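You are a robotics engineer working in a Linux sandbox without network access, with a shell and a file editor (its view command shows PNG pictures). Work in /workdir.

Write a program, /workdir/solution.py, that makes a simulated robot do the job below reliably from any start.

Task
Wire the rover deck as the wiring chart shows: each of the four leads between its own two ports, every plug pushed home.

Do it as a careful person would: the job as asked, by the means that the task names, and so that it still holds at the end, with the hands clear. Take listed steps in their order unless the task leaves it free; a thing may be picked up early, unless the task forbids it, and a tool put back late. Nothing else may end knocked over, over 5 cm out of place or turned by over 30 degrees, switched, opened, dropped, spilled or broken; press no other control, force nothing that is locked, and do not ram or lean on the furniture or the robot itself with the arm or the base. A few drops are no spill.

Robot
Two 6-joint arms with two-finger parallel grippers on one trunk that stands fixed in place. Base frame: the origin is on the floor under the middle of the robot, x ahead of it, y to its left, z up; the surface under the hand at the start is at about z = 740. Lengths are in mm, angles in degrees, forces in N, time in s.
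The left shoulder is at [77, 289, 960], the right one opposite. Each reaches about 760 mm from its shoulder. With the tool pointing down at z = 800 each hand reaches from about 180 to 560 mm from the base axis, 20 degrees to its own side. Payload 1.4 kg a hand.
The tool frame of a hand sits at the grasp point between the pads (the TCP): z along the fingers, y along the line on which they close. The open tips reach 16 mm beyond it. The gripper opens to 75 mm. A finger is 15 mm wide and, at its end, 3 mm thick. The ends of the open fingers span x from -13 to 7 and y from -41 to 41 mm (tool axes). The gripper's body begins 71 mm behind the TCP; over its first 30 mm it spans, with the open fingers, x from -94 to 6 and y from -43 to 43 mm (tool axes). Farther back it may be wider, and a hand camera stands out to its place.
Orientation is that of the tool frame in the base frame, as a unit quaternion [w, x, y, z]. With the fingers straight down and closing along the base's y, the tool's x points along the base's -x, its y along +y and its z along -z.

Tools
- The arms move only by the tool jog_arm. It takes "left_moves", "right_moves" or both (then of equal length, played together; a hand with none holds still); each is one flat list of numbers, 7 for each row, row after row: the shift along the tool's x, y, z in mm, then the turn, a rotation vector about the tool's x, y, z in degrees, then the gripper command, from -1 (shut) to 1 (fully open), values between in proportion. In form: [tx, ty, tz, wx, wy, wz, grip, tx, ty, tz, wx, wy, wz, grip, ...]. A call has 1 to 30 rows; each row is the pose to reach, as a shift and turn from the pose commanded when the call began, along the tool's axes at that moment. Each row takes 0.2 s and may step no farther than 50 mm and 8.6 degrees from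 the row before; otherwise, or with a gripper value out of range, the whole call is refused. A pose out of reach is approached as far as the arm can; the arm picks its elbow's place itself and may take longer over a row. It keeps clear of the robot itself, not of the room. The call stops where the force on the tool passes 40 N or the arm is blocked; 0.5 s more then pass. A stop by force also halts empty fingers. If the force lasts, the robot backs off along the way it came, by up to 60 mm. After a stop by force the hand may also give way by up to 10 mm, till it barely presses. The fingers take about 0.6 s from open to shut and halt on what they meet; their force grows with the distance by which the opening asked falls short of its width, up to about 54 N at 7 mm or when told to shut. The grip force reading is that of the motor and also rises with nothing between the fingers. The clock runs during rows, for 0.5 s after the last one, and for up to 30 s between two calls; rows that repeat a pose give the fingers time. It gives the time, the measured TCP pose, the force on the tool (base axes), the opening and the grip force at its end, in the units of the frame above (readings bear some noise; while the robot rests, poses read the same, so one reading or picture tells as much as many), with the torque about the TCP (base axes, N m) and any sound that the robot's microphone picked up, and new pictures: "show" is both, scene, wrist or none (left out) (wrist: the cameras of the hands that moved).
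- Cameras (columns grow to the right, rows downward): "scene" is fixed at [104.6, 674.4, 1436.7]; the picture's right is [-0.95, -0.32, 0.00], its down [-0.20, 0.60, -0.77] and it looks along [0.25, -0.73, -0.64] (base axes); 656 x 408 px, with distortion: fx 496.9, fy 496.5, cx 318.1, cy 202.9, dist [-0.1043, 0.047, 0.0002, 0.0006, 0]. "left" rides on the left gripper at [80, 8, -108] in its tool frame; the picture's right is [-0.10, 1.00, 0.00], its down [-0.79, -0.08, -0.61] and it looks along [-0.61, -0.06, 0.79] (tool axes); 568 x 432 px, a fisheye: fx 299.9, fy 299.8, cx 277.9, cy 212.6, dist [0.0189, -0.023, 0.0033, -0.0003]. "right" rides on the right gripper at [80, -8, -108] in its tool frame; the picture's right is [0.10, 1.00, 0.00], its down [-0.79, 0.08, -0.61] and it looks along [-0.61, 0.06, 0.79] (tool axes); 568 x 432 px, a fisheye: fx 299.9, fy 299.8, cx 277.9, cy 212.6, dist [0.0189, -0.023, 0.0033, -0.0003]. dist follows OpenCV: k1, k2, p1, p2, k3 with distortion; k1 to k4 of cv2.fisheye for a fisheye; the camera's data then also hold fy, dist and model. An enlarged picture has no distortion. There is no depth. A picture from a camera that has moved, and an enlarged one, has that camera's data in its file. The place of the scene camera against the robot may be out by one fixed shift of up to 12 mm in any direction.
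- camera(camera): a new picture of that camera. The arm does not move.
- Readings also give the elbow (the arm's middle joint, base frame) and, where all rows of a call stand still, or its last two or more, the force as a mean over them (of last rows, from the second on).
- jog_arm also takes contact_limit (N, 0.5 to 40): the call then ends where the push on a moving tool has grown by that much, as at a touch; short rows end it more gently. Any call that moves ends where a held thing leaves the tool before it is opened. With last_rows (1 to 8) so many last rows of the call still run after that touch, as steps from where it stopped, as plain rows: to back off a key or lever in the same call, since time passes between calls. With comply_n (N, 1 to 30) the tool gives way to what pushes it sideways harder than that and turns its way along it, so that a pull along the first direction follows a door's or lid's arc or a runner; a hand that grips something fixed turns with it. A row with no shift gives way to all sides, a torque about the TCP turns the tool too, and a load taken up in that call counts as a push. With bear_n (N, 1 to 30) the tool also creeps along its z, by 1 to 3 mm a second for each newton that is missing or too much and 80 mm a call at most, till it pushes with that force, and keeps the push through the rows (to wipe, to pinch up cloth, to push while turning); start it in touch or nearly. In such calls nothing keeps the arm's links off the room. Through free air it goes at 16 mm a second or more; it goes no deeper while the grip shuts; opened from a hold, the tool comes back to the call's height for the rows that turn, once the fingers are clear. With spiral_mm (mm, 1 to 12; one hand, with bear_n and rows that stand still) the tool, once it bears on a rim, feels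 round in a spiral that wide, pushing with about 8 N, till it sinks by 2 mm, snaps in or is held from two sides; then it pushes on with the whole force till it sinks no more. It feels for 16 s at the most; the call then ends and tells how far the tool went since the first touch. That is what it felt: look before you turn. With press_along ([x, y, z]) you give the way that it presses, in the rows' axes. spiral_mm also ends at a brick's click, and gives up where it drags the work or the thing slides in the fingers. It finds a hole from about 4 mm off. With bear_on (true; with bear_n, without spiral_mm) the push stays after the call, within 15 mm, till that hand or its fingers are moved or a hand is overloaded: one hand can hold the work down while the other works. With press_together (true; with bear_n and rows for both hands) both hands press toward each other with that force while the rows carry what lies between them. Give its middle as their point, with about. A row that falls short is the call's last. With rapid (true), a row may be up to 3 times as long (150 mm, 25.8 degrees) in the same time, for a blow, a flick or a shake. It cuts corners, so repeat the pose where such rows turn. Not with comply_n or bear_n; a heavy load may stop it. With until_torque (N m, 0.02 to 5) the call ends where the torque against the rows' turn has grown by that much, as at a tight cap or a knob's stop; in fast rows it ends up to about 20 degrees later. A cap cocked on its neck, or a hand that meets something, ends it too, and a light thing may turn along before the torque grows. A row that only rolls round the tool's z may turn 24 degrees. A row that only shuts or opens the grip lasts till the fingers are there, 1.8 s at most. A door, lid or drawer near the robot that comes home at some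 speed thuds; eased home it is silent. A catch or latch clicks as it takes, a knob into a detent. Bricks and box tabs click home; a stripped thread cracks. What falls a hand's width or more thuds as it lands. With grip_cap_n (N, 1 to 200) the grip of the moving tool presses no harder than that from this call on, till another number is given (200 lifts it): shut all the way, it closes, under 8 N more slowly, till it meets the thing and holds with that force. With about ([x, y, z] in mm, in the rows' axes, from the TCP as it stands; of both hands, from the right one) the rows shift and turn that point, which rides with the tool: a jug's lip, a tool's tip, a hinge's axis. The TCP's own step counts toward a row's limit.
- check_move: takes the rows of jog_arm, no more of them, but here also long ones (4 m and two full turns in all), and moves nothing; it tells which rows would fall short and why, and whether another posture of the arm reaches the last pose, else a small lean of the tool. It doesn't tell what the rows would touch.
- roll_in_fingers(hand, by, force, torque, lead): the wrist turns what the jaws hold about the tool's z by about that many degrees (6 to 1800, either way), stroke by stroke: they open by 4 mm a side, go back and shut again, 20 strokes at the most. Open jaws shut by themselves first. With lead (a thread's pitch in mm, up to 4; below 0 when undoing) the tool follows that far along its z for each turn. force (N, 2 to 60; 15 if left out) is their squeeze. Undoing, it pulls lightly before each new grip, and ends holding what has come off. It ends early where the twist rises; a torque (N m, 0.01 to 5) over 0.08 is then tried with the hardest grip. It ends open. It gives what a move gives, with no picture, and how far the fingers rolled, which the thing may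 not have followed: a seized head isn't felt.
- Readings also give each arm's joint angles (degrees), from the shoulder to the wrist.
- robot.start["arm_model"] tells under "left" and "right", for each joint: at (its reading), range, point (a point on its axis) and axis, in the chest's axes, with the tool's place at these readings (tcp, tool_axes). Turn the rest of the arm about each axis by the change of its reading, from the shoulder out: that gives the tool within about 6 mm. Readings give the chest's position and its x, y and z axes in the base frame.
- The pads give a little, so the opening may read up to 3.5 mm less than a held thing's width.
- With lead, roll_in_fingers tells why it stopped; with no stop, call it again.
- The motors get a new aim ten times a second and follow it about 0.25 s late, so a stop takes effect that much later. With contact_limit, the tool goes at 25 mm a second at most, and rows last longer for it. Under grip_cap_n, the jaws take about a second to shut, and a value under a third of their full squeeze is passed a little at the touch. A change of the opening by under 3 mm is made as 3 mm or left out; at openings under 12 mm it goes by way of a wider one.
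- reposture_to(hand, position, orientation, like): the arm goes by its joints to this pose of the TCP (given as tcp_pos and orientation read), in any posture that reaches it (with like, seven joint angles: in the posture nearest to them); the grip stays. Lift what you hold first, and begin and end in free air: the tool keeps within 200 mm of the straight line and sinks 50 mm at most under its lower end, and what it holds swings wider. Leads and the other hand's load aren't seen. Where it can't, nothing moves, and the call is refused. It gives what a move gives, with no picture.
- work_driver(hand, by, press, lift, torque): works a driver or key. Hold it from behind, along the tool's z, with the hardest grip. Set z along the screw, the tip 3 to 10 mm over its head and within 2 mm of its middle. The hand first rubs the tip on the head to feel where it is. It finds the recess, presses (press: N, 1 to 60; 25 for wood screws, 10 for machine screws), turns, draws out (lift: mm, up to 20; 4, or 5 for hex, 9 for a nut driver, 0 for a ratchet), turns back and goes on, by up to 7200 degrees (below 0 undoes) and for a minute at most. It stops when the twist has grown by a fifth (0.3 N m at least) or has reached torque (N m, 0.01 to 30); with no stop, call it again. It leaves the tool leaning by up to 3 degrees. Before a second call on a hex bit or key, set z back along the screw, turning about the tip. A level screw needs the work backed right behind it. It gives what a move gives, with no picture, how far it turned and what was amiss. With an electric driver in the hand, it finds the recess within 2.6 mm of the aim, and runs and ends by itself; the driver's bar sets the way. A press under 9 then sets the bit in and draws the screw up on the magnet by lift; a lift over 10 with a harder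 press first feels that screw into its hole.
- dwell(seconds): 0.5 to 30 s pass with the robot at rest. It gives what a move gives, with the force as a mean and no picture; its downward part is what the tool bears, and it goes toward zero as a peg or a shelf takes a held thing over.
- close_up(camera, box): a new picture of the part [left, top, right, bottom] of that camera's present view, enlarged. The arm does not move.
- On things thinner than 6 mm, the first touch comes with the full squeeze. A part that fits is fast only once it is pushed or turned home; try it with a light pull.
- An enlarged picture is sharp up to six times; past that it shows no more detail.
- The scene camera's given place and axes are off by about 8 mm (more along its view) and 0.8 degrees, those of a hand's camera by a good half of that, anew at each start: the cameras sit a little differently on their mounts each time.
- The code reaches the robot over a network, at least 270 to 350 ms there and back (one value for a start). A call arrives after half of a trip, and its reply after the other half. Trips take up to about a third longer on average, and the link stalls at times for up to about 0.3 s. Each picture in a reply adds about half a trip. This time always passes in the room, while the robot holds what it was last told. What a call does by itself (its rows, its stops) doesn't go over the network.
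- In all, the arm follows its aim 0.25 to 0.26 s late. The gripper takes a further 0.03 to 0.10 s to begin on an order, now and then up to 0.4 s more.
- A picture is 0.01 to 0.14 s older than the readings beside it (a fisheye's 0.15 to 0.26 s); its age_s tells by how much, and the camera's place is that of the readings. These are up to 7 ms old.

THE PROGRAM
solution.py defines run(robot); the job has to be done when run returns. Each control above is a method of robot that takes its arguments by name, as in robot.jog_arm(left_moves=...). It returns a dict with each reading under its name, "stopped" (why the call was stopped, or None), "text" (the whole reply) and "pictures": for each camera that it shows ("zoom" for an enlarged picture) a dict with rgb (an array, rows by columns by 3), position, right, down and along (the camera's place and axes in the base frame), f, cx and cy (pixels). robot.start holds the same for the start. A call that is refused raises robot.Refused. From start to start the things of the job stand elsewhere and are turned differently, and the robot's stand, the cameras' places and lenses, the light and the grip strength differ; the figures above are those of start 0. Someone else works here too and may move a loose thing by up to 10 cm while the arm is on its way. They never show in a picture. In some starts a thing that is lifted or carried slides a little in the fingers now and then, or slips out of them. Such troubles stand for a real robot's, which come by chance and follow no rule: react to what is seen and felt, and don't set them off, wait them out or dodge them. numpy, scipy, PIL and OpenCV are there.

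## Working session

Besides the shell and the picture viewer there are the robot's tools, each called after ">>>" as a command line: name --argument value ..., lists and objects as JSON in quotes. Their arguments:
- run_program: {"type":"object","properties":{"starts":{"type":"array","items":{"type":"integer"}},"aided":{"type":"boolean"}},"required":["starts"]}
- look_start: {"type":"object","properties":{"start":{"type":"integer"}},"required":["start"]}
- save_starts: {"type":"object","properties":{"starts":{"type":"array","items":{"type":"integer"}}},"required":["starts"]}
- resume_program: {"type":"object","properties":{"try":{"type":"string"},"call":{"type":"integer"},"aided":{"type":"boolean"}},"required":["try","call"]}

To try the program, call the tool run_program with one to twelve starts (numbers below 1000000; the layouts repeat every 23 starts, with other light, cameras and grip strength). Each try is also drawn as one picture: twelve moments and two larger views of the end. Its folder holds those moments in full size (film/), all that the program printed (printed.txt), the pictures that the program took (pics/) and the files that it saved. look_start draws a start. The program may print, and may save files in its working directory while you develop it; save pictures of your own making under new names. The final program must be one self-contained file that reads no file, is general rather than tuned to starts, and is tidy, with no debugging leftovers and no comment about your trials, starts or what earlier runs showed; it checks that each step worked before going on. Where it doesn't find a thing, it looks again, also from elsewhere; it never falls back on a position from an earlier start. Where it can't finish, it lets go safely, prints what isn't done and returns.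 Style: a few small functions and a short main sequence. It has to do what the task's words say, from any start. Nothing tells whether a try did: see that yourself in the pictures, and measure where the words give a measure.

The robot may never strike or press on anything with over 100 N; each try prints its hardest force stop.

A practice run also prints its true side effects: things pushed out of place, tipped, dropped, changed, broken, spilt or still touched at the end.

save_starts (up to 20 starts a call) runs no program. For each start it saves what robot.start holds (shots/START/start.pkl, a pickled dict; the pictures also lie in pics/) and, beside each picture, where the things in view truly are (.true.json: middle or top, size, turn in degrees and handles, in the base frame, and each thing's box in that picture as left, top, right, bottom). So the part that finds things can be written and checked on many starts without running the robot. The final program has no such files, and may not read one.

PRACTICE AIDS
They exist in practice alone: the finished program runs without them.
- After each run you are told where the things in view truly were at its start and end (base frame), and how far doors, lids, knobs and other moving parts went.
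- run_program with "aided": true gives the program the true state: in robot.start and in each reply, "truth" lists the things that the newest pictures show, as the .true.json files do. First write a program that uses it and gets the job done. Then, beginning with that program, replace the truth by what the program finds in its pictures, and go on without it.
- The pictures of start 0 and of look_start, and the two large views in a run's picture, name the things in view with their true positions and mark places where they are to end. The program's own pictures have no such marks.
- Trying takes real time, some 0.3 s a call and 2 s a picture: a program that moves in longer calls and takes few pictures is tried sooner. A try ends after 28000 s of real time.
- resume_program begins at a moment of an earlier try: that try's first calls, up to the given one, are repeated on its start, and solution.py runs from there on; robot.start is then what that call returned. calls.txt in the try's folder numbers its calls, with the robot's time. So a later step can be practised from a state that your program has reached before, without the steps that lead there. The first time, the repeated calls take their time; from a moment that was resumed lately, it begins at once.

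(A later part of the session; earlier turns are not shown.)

View /workdir/v/a.png

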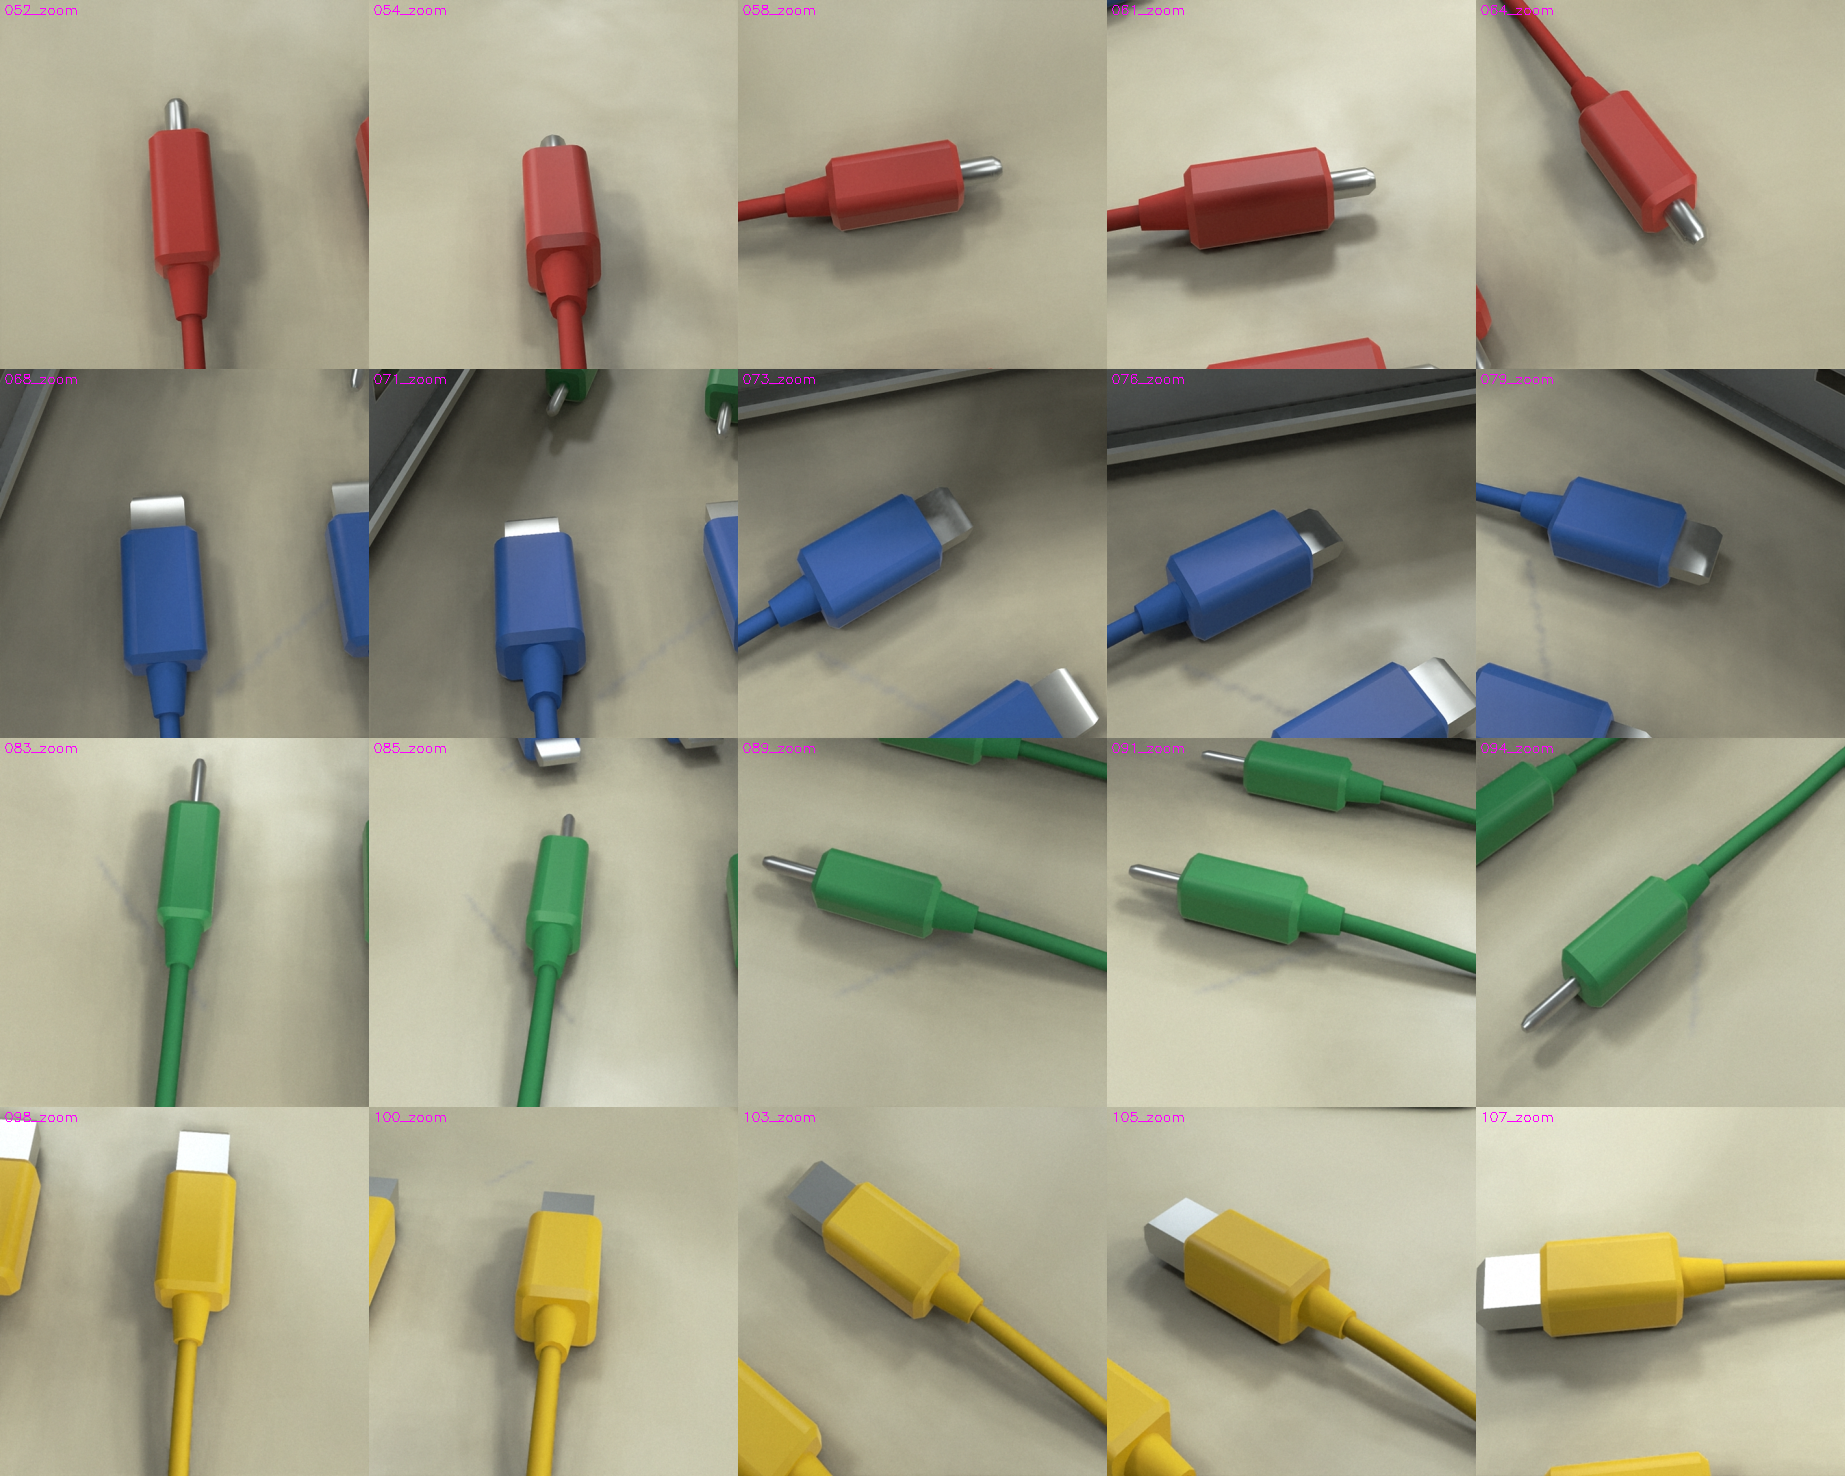

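```bash
cd /workdir; ls; ls src runs; cat build.sh; wc -l src/*
```

```text
S.npy
__pycache__
build.sh
cal0.py
cal1.py
cal2.py
cal3.py
cal4.py
dev.py
dv.py
e1.py
e2.py
font.py
lib.py
main.py
mont.py
pics
pose0.pkl
runs
shots
solution.py
src
start0
t1.py
t2.py
v
runs:
003_start0
004_start0
005_start0
006_start0
006_start12
006_start14
006_start17
006_start22
006_start5
006_start6
006_start8
007_start0

src:
a_base.py
b_deck.py
c_arm.py
d_setup.py
z_dev.py
cat src/[a-y]_*.py > main.py
if [ "$1" = final ]; then cp main.py solution.py; else cat main.py src/z_dev.py $1 > solution.py; fi
  111 src/a_base.py
  129 src/b_deck.py
  173 src/c_arm.py
  126 src/d_setup.py
   28 src/z_dev.py
  567 total
```

```bash
cd /workdir; cat src/a_base.py src/b_deck.py
```

```text
"""Wires the rover deck: four leads, eight plugs.

All places are in the deck's frame (mm, degrees): x into the port face, y to the left along it,
z up from the table. Each arm learns its own errors against that frame by reading the port labels.
A plug's frame sits in the front of its body, x along the nose: pushed home, it is its port's frame.
"""
from functools import lru_cache
from itertools import product

import cv2
import numpy as np
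from numpy.linalg import inv, norm
from scipy.optimize import least_squares
from scipy.spatial.transform import Rotation


class Trouble(Exception):
    """A step did not work."""


# ---------------------------------------------------------------- poses and pictures

def pose(shift=(0, 0, 0), turn=(0, 0, 0)):
    T = np.eye(4)
    T[:3, :3] = cv2.Rodrigues(np.radians(np.array(turn, float)))[0]
    T[:3, 3] = shift
    return T


def frame(origin, axes):
    T = pose(origin)
    T[:3, :3] = Rotation.from_matrix(np.transpose(axes)).as_matrix()
    return T


def parts(T):
    """Shift and rotation vector of a pose, as six numbers."""
    return np.r_[T[:3, 3], Rotation.from_matrix(T[:3, :3]).as_rotvec(degrees=True)]


def gap(A, B):
    """Shift and turn from pose A to pose B, in the outer axes."""
    return np.r_[B[:3, 3] - A[:3, 3], parts(B @ inv(A))[3:]]


def nudged(T, step):
    """Pose T shifted, and turned about its own origin, in the outer axes."""
    moved = pose(turn=step[3:]) @ T
    moved[:3, 3] = T[:3, 3] + step[:3]
    return moved


def apply(T, points):
    return np.asarray(points, float) @ T[:3, :3].T + T[:3, 3]


def hand_pose(place, heading, tilt):
    """Fingers pointing down, tilted forward by tilt toward the heading."""
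    return pose(place, (0, 0, heading)) @ pose(turn=(0, 180 - tilt, 0))


class View:
    """A picture with its lens; camera is where it was taken from, as well as is known."""

    def __init__(self, picture):
        self.rgb = np.asarray(picture["rgb"], np.float32)
        self.camera = frame(picture["position"], [picture[k] for k in ("right", "down", "along")])
        self.f = np.array([picture["f"], picture.get("fy", picture["f"])])
        self.centre = np.array([picture["cx"], picture["cy"]])
        self.fisheye = picture["dist"] if picture.get("model") == "fisheye" else None

    def project(self, points, camera=None):
        p = apply(inv(self.camera if camera is None else camera), points)
        if self.fisheye is None:
            return p[..., :2] / np.maximum(p[..., 2:], 1) * self.f + self.centre
        off = norm(p[..., :2], axis=-1, keepdims=True) + 1e-9
        angle = np.minimum(np.arctan2(off, p[..., 2:]), 1.5)
        bent = angle * np.polyval([*self.fisheye[::-1], 1], angle ** 2)
        return p[..., :2] / off * bent * self.f + self.centre

    def ray(self, pixel):
        """Direction of a close-up's pixel, in the camera's axes."""
        return np.r_[(pixel - self.centre) / self.f, 1]

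    def shows(self, point, margin=10):
        pixel = self.project(point)
        return (pixel > margin).all() and (pixel < np.array(self.rgb.shape[1::-1]) - margin).all()

    def colours(self, points):
        """The colours seen toward a grid of points."""
        return self.sample(self.project(points))

    def sample(self, pixels):
        return cv2.remap(self.rgb, pixels.astype(np.float32), None, cv2.INTER_LINEAR, borderValue=(150,) * 3)


def grid(origin, across, down, width, height):
    """Points of a flat picture, width by height, about its middle."""
    u, v = np.meshgrid(np.arange(width) - (width - 1) / 2, np.arange(height) - (height - 1) / 2)
    return np.asarray(origin) + u[..., None] * np.asarray(across) + v[..., None] * np.asarray(down)


def peak(scores):
    """Best score of a template match, and its offset from the middle."""
    _, best, _, (x, y) = cv2.minMaxLoc(scores)
    if not (0 < x < scores.shape[1] - 1 and 0 < y < scores.shape[0] - 1):
        return 0, np.zeros(2)
    fine = [(a - c) / (2 * (a - 2 * b + c) - 1e-9) for a, b, c in (scores[y, x - 1:x + 2], scores[y - 1:y + 2, x])]
    return best, np.array([x, y]) + fine - (np.array(scores.shape[::-1]) - 1) / 2


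# ---------------------------------------------------------------- the deck

TABLE = 740
PORT_HEIGHT = 30
LABEL_HEIGHT = PORT_HEIGHT + 14.7
ROUND, USB, JACK, NET = (6.6, 0), (13.4, 5.8), (4.4, 0), (13, 9)
# name: (y, rim of the hole, size of the label's letters, light letters on dark)
PORTS = {
    "BATTERY: 12 V OUT": (262.5, ROUND, 4.54, False),
    "CAMERA: DATA": (175.1, USB, 5.9, False),
    "COMPUTER: 12 V IN": (100, ROUND, 5.72, False),
    "COMPUTER: USB A": (60, USB, 5.72, False),
    "COMPUTER: USB B": (20, USB, 5.72, False),
    "COMPUTER: SERIAL": (-20, JACK, 5.5, False),
    "COMPUTER: NET A": (-60, NET, 5.88, False),
    "COMPUTER: NET B": (-100, NET, 5.88, False),
    "DRIVER: SERIAL": (-171.8, JACK, 5.5, True),
    "SCANNER: NET": (-259.4, NET, 5.9, True),
}
# letter: (width, its strokes as x y x y ...), capitals being 69 high
FONT = {
    " ": (28, ""),
    "1": (56, "12 52 29 65 30 69 30 5|11 5 48 5"),
    "2": (56, "11 52 16 61 28 64 40 61 44 50 39 39 14 17 10 5 47 5"),
    "A": (72, "8 -2 36 70 64 -2|18 23 54 23"),
    "B": (72, "42 36 53 41 56 50 54 59 44 64 14 64 14 5 44 5 56 10 60 20 56 31 42 36 14 36"),
    "D": (72, "14 64 38 64 53 57 61 43 61 26 53 12 38 5 14 5 14 64"),
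    "E": (67, "56 64 14 64 14 5 58 5|14 35 53 35"),
    "I": (28, "14 0 14 69"),
    "L": (61, "14 69 14 5 53 5"),
    "N": (72, "13 0 13 69 59 0 59 69"),
    "O": (78, "39 64 55 59 65 46 65 23 55 9 39 4 23 9 12 23 12 46 23 59 39 64"),
    "R": (72, "14 0 14 64 44 64 55 58 59 48 55 37 44 32 14 32|43 32 63 -2"),
    "S": (67, "53 54 48 62 33 65 18 61 13 50 19 40 48 31 56 20 50 8 33 4 16 8 10 17"),
    "T": (61, "6 64 55 64|30 64 30 0"),
    "U": (72, "13 69 13 24 18 11 28 5 44 5 54 11 59 24 59 69"),
    "V": (67, "7 71 33 0 59 71"),
}
KERNING = {"AT": -7, "TA": -7, " A": -4}


def port_pose(port):
    return pose((0, PORTS[port][0], PORT_HEIGHT))


@lru_cache(None)
def lettering(text, height):
    """The text drawn height pixels high, and the offsets of its letters from its middle."""
    edges = np.cumsum([0] + [FONT[c][0] + KERNING.get(text[i:i + 2], 0) for i, c in enumerate(text)])
    edges = edges - edges[-1] / 2
    ink = np.zeros((600, 2400), np.uint8)
    for letter, x in zip(text, edges):
        for stroke in filter(None, FONT[letter][1].split("|")):
            line = np.array(stroke.split(), float).reshape(-1, 2)
            cv2.polylines(ink[161:440], [np.int32((line + [x, -34.5]) * [4, -4] + [1200, 139])], False, 255, 52)
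    scale = height / 276
    width, rows = 2 * int(edges[-1] * 4 * scale + height / 4) + 1, 2 * int(0.75 * height) + 1
    ink = cv2.GaussianBlur(ink.astype(np.float32), (0, 0), 0.6 / scale)
    shrink = np.array([[scale, 0, width // 2 - 1200 * scale], [0, scale, rows // 2 - 300 * scale]])
    middles = [(a + b) * 2 * scale for c, a, b in zip(text, edges, edges[1:]) if c != " "]
    return cv2.warpAffine(ink, shrink, (width, rows)), middles


@lru_cache(None)
def face_marks(fine):
    """(point, template, sign) of each label, or if fine of each letter and each rim (sign 0)."""
    marks, scale = [], 6 if fine else 2.5
    for name, (y, (wide, high), size, light) in PORTS.items():
        label, middles = lettering(name.split(": ")[1], size * scale)
        point, sign = np.array([0, y + 0.2, LABEL_HEIGHT]), 1 if light else -1
        if not fine:
            marks.append((point, label, sign))
            continue
        middle = (np.array(label.shape[::-1]) - 1) / 2
        for x in middles:
            letter = cv2.getRectSubPix(label, (31, len(label)), (middle[0] + x, middle[1]))
            marks.append((point - [0, x / scale, 0], letter, sign))
        u, v = np.abs(grid((0, 0), (1, 0), (0, 1), int((wide + 3) * scale), int(((high or wide) + 3) * scale))).T / scale
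        off = np.maximum(u - wide / 2, v - high / 2) if high else np.hypot(u, v) - wide / 2
        marks.append((np.array([0, y, PORT_HEIGHT]), np.exp(-off.T ** 2 / 0.32).astype(np.float32), 0))
    return scale, marks


def match_marks(view, fine, reach):
    """Points of the port face found within reach of where they are expected, and their pixels."""
    scale, marks = face_marks(fine)
    points, pixels = [], []
    for point, template, sign in marks:
        if not view.shows(point):
            continue
        rows, width = np.array(template.shape) + 2 * int(reach * scale)
        grey = view.colours(grid(point, (0, -1 / scale, 0), (0, 0, -1 / scale), width, rows)).mean(2)
        grey = sign * grey if sign else np.hypot(cv2.Sobel(grey, -1, 1, 0), cv2.Sobel(grey, -1, 0, 1))
        score, offset = peak(cv2.matchTemplate(grey, template, cv2.TM_CCOEFF_NORMED))
        if score > (0.78 if fine and sign else 0.6):
            points.append(point)
            pixels.append(view.project(point - np.r_[0, offset / scale]))
    return np.array(points), np.array(pixels)


def fit_camera(view, points, pixels, slack, noise):
    """Moves view.camera, by about slack, till the points fall on their pixels. Gives the inliers."""
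    pivot = pose(points.mean(0))

    def moved(x):
        return pivot @ pose(x[:3], x[3:]) @ inv(pivot) @ view.camera

    def misses(x):
        return np.r_[(view.project(points, moved(x)) - pixels).ravel() / noise, x / slack]

    x = least_squares(misses, np.zeros(6), loss="soft_l1").x
    x = least_squares(misses, x, loss="cauchy", f_scale=2).x
    view.camera = moved(x)
    return points[norm(view.project(points) - pixels, axis=1) < 3 * noise]


def register(view, doubt):
    """Corrects view.camera, thought right to doubt mm, by the port labels. Tells whether it could."""
    before, found = view.camera, []
    slack = np.array([1, 1, 1, 0.2, 0.2, 0.2]) * doubt
    for fine, reach, noise in ((False, doubt + 3, 2), (False, min(doubt, 8), 1), (True, 2, 0.4), (True, 1, 0.3)):
        points, pixels = match_marks(view, fine, reach)
        found = fit_camera(view, points, pixels, slack, noise) if len(points) else []
    if len(found) >= (6 if doubt < 10 else 14) and np.ptp(found[:, 1]) > 25:
        return True
    view.camera = before
    return False
```

```bash
cd /workdir; cat src/c_arm.py src/d_setup.py src/z_dev.py
```

```text
# ---------------------------------------------------------------- the arms

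JOINTS = [0, 1, 3, 4, 5, 6]
FINGERTIPS = pose((6, 0, 16))                             # the point between their rear corners, from the TCP
FINGER_SPAN = 77                                          # between the middles of the open tips
STIFFNESS = np.radians([80, 80, 80, 10, 10, 10])          # N m per degree that a joint trails its aim
FRICTION = np.array([0.3, 0.6, 0.55, 0.6, 0.4, 0.42])     # degrees that it trails when running free
# How far the arm's errors may go: base shift, joint offsets, sag of three joints, hand shift and turn.
ERROR_SIZES = np.r_[60, 60, 10, 15, [2] * 5, [1] * 3, [1] * 3, [0.4] * 3]


class Arm:
    """One arm. Its poses are those of the fingertips, in the deck's frame."""

    def __init__(self, robot, side):
        self.robot, self.side, self.outward = robot, side, 1 if side == "left" else -1
        model, chest = robot.start["arm_model"][side], np.array(robot.start["chest position"])
        self.zero, self.limits = np.array(model["at"])[JOINTS], np.array(model["range"])[JOINTS].T
        self.pivots, self.axes = np.array(model["point"])[JOINTS] + chest, np.array(model["axis"])[JOINTS]
        self.home = frame(model["tcp"] + chest, model["tool_axes"])
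        self.lens = View(robot.start["pictures"][side])
        self.mount = inv(self.home) @ self.lens.camera
        self.eye = inv(FINGERTIPS) @ self.mount
        self.base, self.errors, self.sightings = pose((0, 0, -TABLE)), np.zeros(len(ERROR_SIZES)), []
        self.q = self.aim = self.zero
        self.rest = self.angles(hand_pose((270, 340 * self.outward, 190), 0, 0))
        self.opening = 75
        self.read(robot.start)

    def chain(self, q):
        """The TCP in the robot's frame, and each joint's effect on it per degree."""
        T, pivots, axes = np.eye(4), [], []
        for pivot, axis, angle in zip(self.pivots, self.axes, q - self.zero):
            pivots.append(apply(T, pivot))
            axes.append(T[:3, :3] @ axis)
            turn = pose(turn=axis * angle)
            turn[:3, 3] = pivot - turn[:3, :3] @ pivot
            T = T @ turn
        T = T @ self.home
        return T, np.hstack([np.radians(np.cross(axes, T[:3, 3] - pivots)), axes]).T

    def unchain(self, tcp, q):
        """The joint angles near q for a TCP, or None."""
        weight = np.array([1, 1, 1, 3, 3, 3])
        for _ in range(40):
            T, effect = self.chain(q)
            miss, effect = gap(T, tcp) * weight, effect * weight[:, None]
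            if norm(miss) < 0.02:
                return q
            step = np.linalg.solve(effect.T @ effect + 0.02 * np.eye(6), effect.T @ miss)
            q = np.clip(q + step * min(1, 20 / np.abs(step).max()), *self.limits)
        return None

    def flaws(self, q, errors):
        """What the errors add before the joints, to them, and after them."""
        sag = np.r_[0, errors[9:12] * self.chain(q)[1][2, 1:4] / 5, 0, 0]
        return pose(errors[:3]) @ self.base, errors[3:9] + sag, FINGERTIPS @ pose(errors[12:15], errors[15:])

    def place(self, q, errors=None):
        before, offsets, after = self.flaws(q, self.errors if errors is None else errors)
        return before @ self.chain(q + offsets)[0] @ after

    def angles(self, T, near=None):
        """The joint readings at which the hand truly stands at T, or None."""
        q = self.q if near is None else near
        for _ in range(2):
            before, offsets, after = self.flaws(q, self.errors)
            q = self.unchain(inv(before) @ T @ inv(after), q + offsets)
            if q is None:
                return None
            q = q - offsets
        return q

    @property
    def hand(self):
        return self.place(self.q)

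    def learn(self, view):
        """Refits the arm's errors with one more registered view."""
        self.sightings.append((view.q, view.camera @ inv(self.eye)))

        def misses(errors):
            off = [gap(self.place(q, errors), seen) / [0.7, 1, 0.6, 0.15, 0.3, 0.2] for q, seen in self.sightings]
            return np.r_[np.ravel(off), errors / ERROR_SIZES]

        self.errors = least_squares(misses, self.errors, x_scale=ERROR_SIZES, max_nfev=6).x

    def read(self, reply):
        tcp = pose(reply[self.side + "_tcp_pos"])
        tcp[:3, :3] = Rotation.from_quat(np.roll(reply[self.side + "_orientation"], -1)).as_matrix()
        rough = np.array(reply[self.side + "_joint angles"])[JOINTS]
        exact = self.unchain(tcp, rough)
        self.q = rough if exact is None else exact
        self.width = reply[self.side + "_grip_width"]
        self.force = np.array(reply[self.side + "_contact_force"])

    def play(self, aims, **options):
        """Sends joint aims, one a row."""
        for first in range(0, len(aims), 30):
            origin, rows = inv(self.chain(self.aim)[0]), []
            for self.aim in aims[first:first + 30]:
                rows += [*parts(origin @ self.chain(self.aim)[0]), self.opening / 37.5 - 1]
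            reply = self.robot.jog_arm(**{self.side + "_moves": [float(x) for x in rows]}, **options)
            self.read(reply)
            if reply["stopped"]:
                self.aim = self.q
                raise Trouble(f"the {self.side} arm was stopped: {reply['stopped']}")

    def glide(self, goals, pace=35):
        """Runs the aim through joint angles, pace mm a row at most."""
        aims, last = [], self.aim
        for goal in goals:
            step = gap(self.chain(last)[0], self.chain(goal)[0])
            rows = int(max(norm(step[:3]) / pace, np.abs(goal - last).max() / 5, norm(step[3:]) / 7)) + 1
            aims += list(np.linspace(last, goal, rows + 1)[1:])
            last = goal
        self.play(aims)

    def lead(self, change):
        """How far the aims must lie ahead for the joints to make this change against their friction."""
        lead, way = self.aim - self.q, np.sign(change)
        return np.where(np.abs(change) < 0.03, lead, way * np.clip(way * lead, FRICTION, 2.5 * FRICTION))

    def go(self, *goals, pace=35):
        """Moves the hand through poses, in straight lines where the joints allow."""
        path, T = [self.q], self.hand
        for goal in goals:
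            end = self.angles(goal, path[-1])
            if end is None:
                raise Trouble(f"the {self.side} arm can't reach that far")
            step = gap(T, goal)
            count = int(max(norm(step[:3]) / pace, np.abs(end - path[-1]).max() / 6)) + 1
            for share, q in zip(np.linspace(0, 1, count + 1)[1:], np.linspace(path[-1], end, count + 1)[1:]):
                between = self.place(q)
                between[:3, 3] = T[:3, 3] + share * step[:3]
                straight = self.angles(between, q)
                path.append(q if straight is None else straight)
            T = goal
        self.glide([q + FRICTION * np.clip((q - last) / 0.2, -1, 1) for last, q in zip(path, path[1:])], pace * 1.3)

    def settle(self, goal, within=0.5, tries=6):
        """Brings the fingertips to the goal's place in spite of the joints' friction."""
        end = self.angles(goal)
        if end is None:
            raise Trouble(f"the {self.side} arm can't reach that far")
        for _ in range(tries):
            miss = gap(self.hand, goal)
            if norm(miss[:3]) < within and norm(miss[3:]) < 1:
                break
            self.glide([end + self.lead(end - self.q)])

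    def grip(self, opening):
        self.opening = opening
        self.play([self.aim] * 2)

    def seen(self, picture):
        view = View(picture)
        q = self.unchain(view.camera @ inv(self.mount), self.q)
        view.q = self.q if q is None else q
        view.camera = self.place(view.q) @ self.eye
        return view

    def look(self):
        return self.seen(self.robot.camera(camera=self.side)["pictures"][self.side])

    def zoom(self, point, half):
        """A close-up of half pixels to each side of a point."""
        size = np.array(self.lens.rgb.shape[1::-1])
        middle = np.clip(self.lens.project(point, self.hand @ self.eye), half, size - half)
        box = [int(x) for x in (*(middle - half), *(middle + half))]
        return self.seen(self.robot.close_up(camera=self.side, box=box)["pictures"]["zoom"])


# ---------------------------------------------------------------- getting the bearings

HUES = {"red": 0, "yellow": 47, "green": 138, "blue": 220}


def coloured(rgb, colour):
    """Where a picture has a lead's colour."""
    hue, saturation, value = cv2.split(cv2.cvtColor(rgb, cv2.COLOR_RGB2HSV))
    near = np.abs((hue - HUES[colour] + 180) % 360 - 180) < {"green": 30, "blue": 20}.get(colour, 16)
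    return near & (saturation > (0.58 if colour == "yellow" else 0.4)) & (value > 20)


def thick_blobs(mask, width):
    """Pixel lists (x, y) of the parts of a mask that are at least width pixels thick, largest first."""
    disc = cv2.getStructuringElement(cv2.MORPH_ELLIPSE, (width, width))
    count, labels = cv2.connectedComponents(cv2.morphologyEx(mask.astype(np.uint8), cv2.MORPH_OPEN, disc))
    return sorted((np.argwhere(labels == i)[:, ::-1] for i in range(1, count)), key=len, reverse=True)


def rough_deck(view, robot_frame):
    """The deck's pose before the robot, from the battery, driver and scanner, or None."""
    points = grid((540, 0, 35), (0, -2, 0), (-2, 0, 0), 500, 130)
    rgb, seen, known = view.colours(apply(robot_frame, points)), [], []
    for colour, y in (("yellow", 262), ("red", -172), ("blue", -259)):
        for blob in thick_blobs(coloured(rgb, colour), 15)[:1]:
            spots = points[blob[:, 1], blob[:, 0]]
            front = spots[spots[:, 0] < spots[:, 0].min() + 50]
            seen.append(complex(front[:, 0].min() + 20, front[:, 1].mean()))
            known.append(complex(0, y))
    if len(seen) < 2:
        return None
    seen, known = np.array(seen), np.array(known)
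    turn = np.angle(np.vdot(known - known.mean(), seen - seen.mean())) if np.ptp(known.imag) > 200 else 0
    origin = seen.mean() - known.mean() * np.exp(1j * turn)
    return pose((origin.real, origin.imag, 0), (0, 0, np.degrees(turn)))


def first_fix(view):
    """Registers a view whose distance from the deck is little known."""
    guess, tried = view.camera, []
    for scale in (1, 0.94, 1.06, 0.88, 1.13, 0.82, 1.2):
        view.camera = nudged(guess, np.r_[(scale - 1) * (guess[:3, 3] - [0, 0, LABEL_HEIGHT]), 0, 0, 0])
        tried.append((len(match_marks(view, False, 45)[0]), view.camera))
    for _, view.camera in sorted(tried, key=lambda t: -t[0])[:3]:
        if register(view, 42):
            return True
    return False


def fingertips(view, eye):
    """The point between the open fingertips in the camera's axes, or None."""
    tips = inv(eye)
    across = tips[:3, 1]
    down = np.cross(across, tips[:3, 3])
    down *= np.sign(down @ tips[:3, 2]) / norm(down)
    view.camera, rays = np.eye(4), []
    for side in (1, -1):
        points = grid(tips[:3, 3] + side * FINGER_SPAN / 2 * across, across / 10, down / 10, 260, 260)
        rgb = cv2.GaussianBlur(view.colours(points), (0, 0), 1.2)
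        value = rgb.max(2)
        dark = (value < np.percentile(value, [3, 70]).mean()) & (np.ptp(rgb, axis=2) < 30)
        blobs = [blob for blob in thick_blobs(dark, 9) if blob[:, 1].min() == 0]
        if not blobs:
            return None
        end = blobs[0][blobs[0][:, 1] > blobs[0][:, 1].max() - 8]
        if end[:, 1].max() > 250 or np.ptp(end[:, 0]) > 45:
            return None
        rays.append(points[end[:, 1].max(), round(end[:, 0].mean())])
    ranges, miss = np.linalg.lstsq(np.transpose([rays[0], -rays[1]]), across * FINGER_SPAN, rcond=None)[:2]
    return ranges @ rays / 2 if miss[0] < 4 else None


def park(arm):
    """Lifts the hand and takes it out to its own side."""
    here = arm.hand
    up = nudged(here, np.r_[0, 0, max(0, 130 - here[2, 3]), 0, 0, 0])
    arm.go(*([up] if here[2, 3] < 125 else []), arm.place(arm.rest), pace=36)


def find_fingers(arm):
    """Measures where the camera sits against the fingertips, with the bare table behind them."""
    brightest, last = 0, None
    for x, y in ((280, 150), (300, 110), (270, 70), (290, 190), (310, 50), (260, 120)):
        arm.go(hand_pose((x, y * arm.outward, 130), 0, 0))
        view = arm.zoom(arm.hand[:3, 3], 112)
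        view.rgb = brightest = np.maximum(view.rgb, brightest)
        tips = fingertips(view, arm.eye)
        if tips is not None and last is not None and norm(tips - last) < 0.7:
            arm.eye = pose(-apply(arm.eye, tips)) @ arm.eye
            return
        last = tips
    raise Trouble(f"the {arm.side} camera doesn't show the fingertips")


def find_deck(arm):
    """Finds the deck and from then on takes its frame as the arm's."""
    robot_frame = arm.base
    for x, y, z in ((330, 60, 170), (300, 0, 150), (350, 130, 190), (280, 80, 210)):
        arm.go(arm.base @ inv(robot_frame) @ hand_pose((x, y * arm.outward, z), 0, 22))
        deck = rough_deck(arm.look(), arm.base @ inv(robot_frame))
        if deck is None:
            continue
        arm.base = inv(deck) @ robot_frame
        arm.go(hand_pose((-140, 20 * arm.outward, 125), 0, 28))
        view = arm.zoom((0, 0, LABEL_HEIGHT), 100)
        if first_fix(view):
            arm.learn(view)
            return
    raise Trouble(f"the {arm.side} camera doesn't show the deck")


def get_bearings(arm):
    """Learns the arm's errors from views of the labels in several postures."""
    find_fingers(arm)
    find_deck(arm)
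    for x, y, z, heading, tilt in ((-70, 20, 90, 0, 35), (-80, 70, 85, -45, 25), (-110, 110, 110, 35, 20),
                                   (-60, 210, 80, 0, 35)):
        goal = hand_pose((x, y * arm.outward, z), heading * arm.outward, tilt)
        if arm.angles(goal) is not None:
            arm.go(goal)
            view = arm.zoom((0, goal[1, 3] - x * np.tan(np.radians(heading * arm.outward)) / 2, LABEL_HEIGHT), 120)
            if register(view, 14):
                arm.learn(view)
    park(arm)




# ======================= development harness
import pickle as _pk, time as _time, traceback as _tb
np.set_printoptions(precision=2, suppress=True, linewidth=220)
_REC = []
def log(*a):
    with open('log.txt', 'a') as f: print(len(_REC), *a, file=f)
class _Rec:
    def __init__(s, robot): s.r = robot; s.start = robot.start; s.Refused = robot.Refused; s.npic = 0
    def __getattr__(s, name):
        def call(**kw):
            t = _time.time()
            r = getattr(s.r, name)(**kw)
            c = dict(r); c['pictures'] = {k: {a: b for a, b in p.items() if a != 'rgb'} for k, p in r.get('pictures', {}).items()}
            _REC.append((name, kw, c, _time.time() - t))
            if r.get('stopped') or 'sound' in r.get('text', '') or 'short' in r.get('text', ''): log('REPLY', r.get('stopped'), [l for l in r['text'].split('\n') if 'sound' in l or 'short' in l])
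            return r
        return call
def harness(f):
    def run(robot):
        t = _time.time()
        try: f(_Rec(robot))
        except Exception: log(_tb.format_exc()); raise
        finally:
            log('real time', _time.time() - t, 'cpu', _time.process_time(), {n: (sum(r[0] == n for r in _REC), round(sum(r[3] for r in _REC if r[0] == n))) for n in {r[0] for r in _REC}})
            st = dict(robot.start); _pk.dump((st, _REC), open('rec.pkl', 'wb'))
    return run
```

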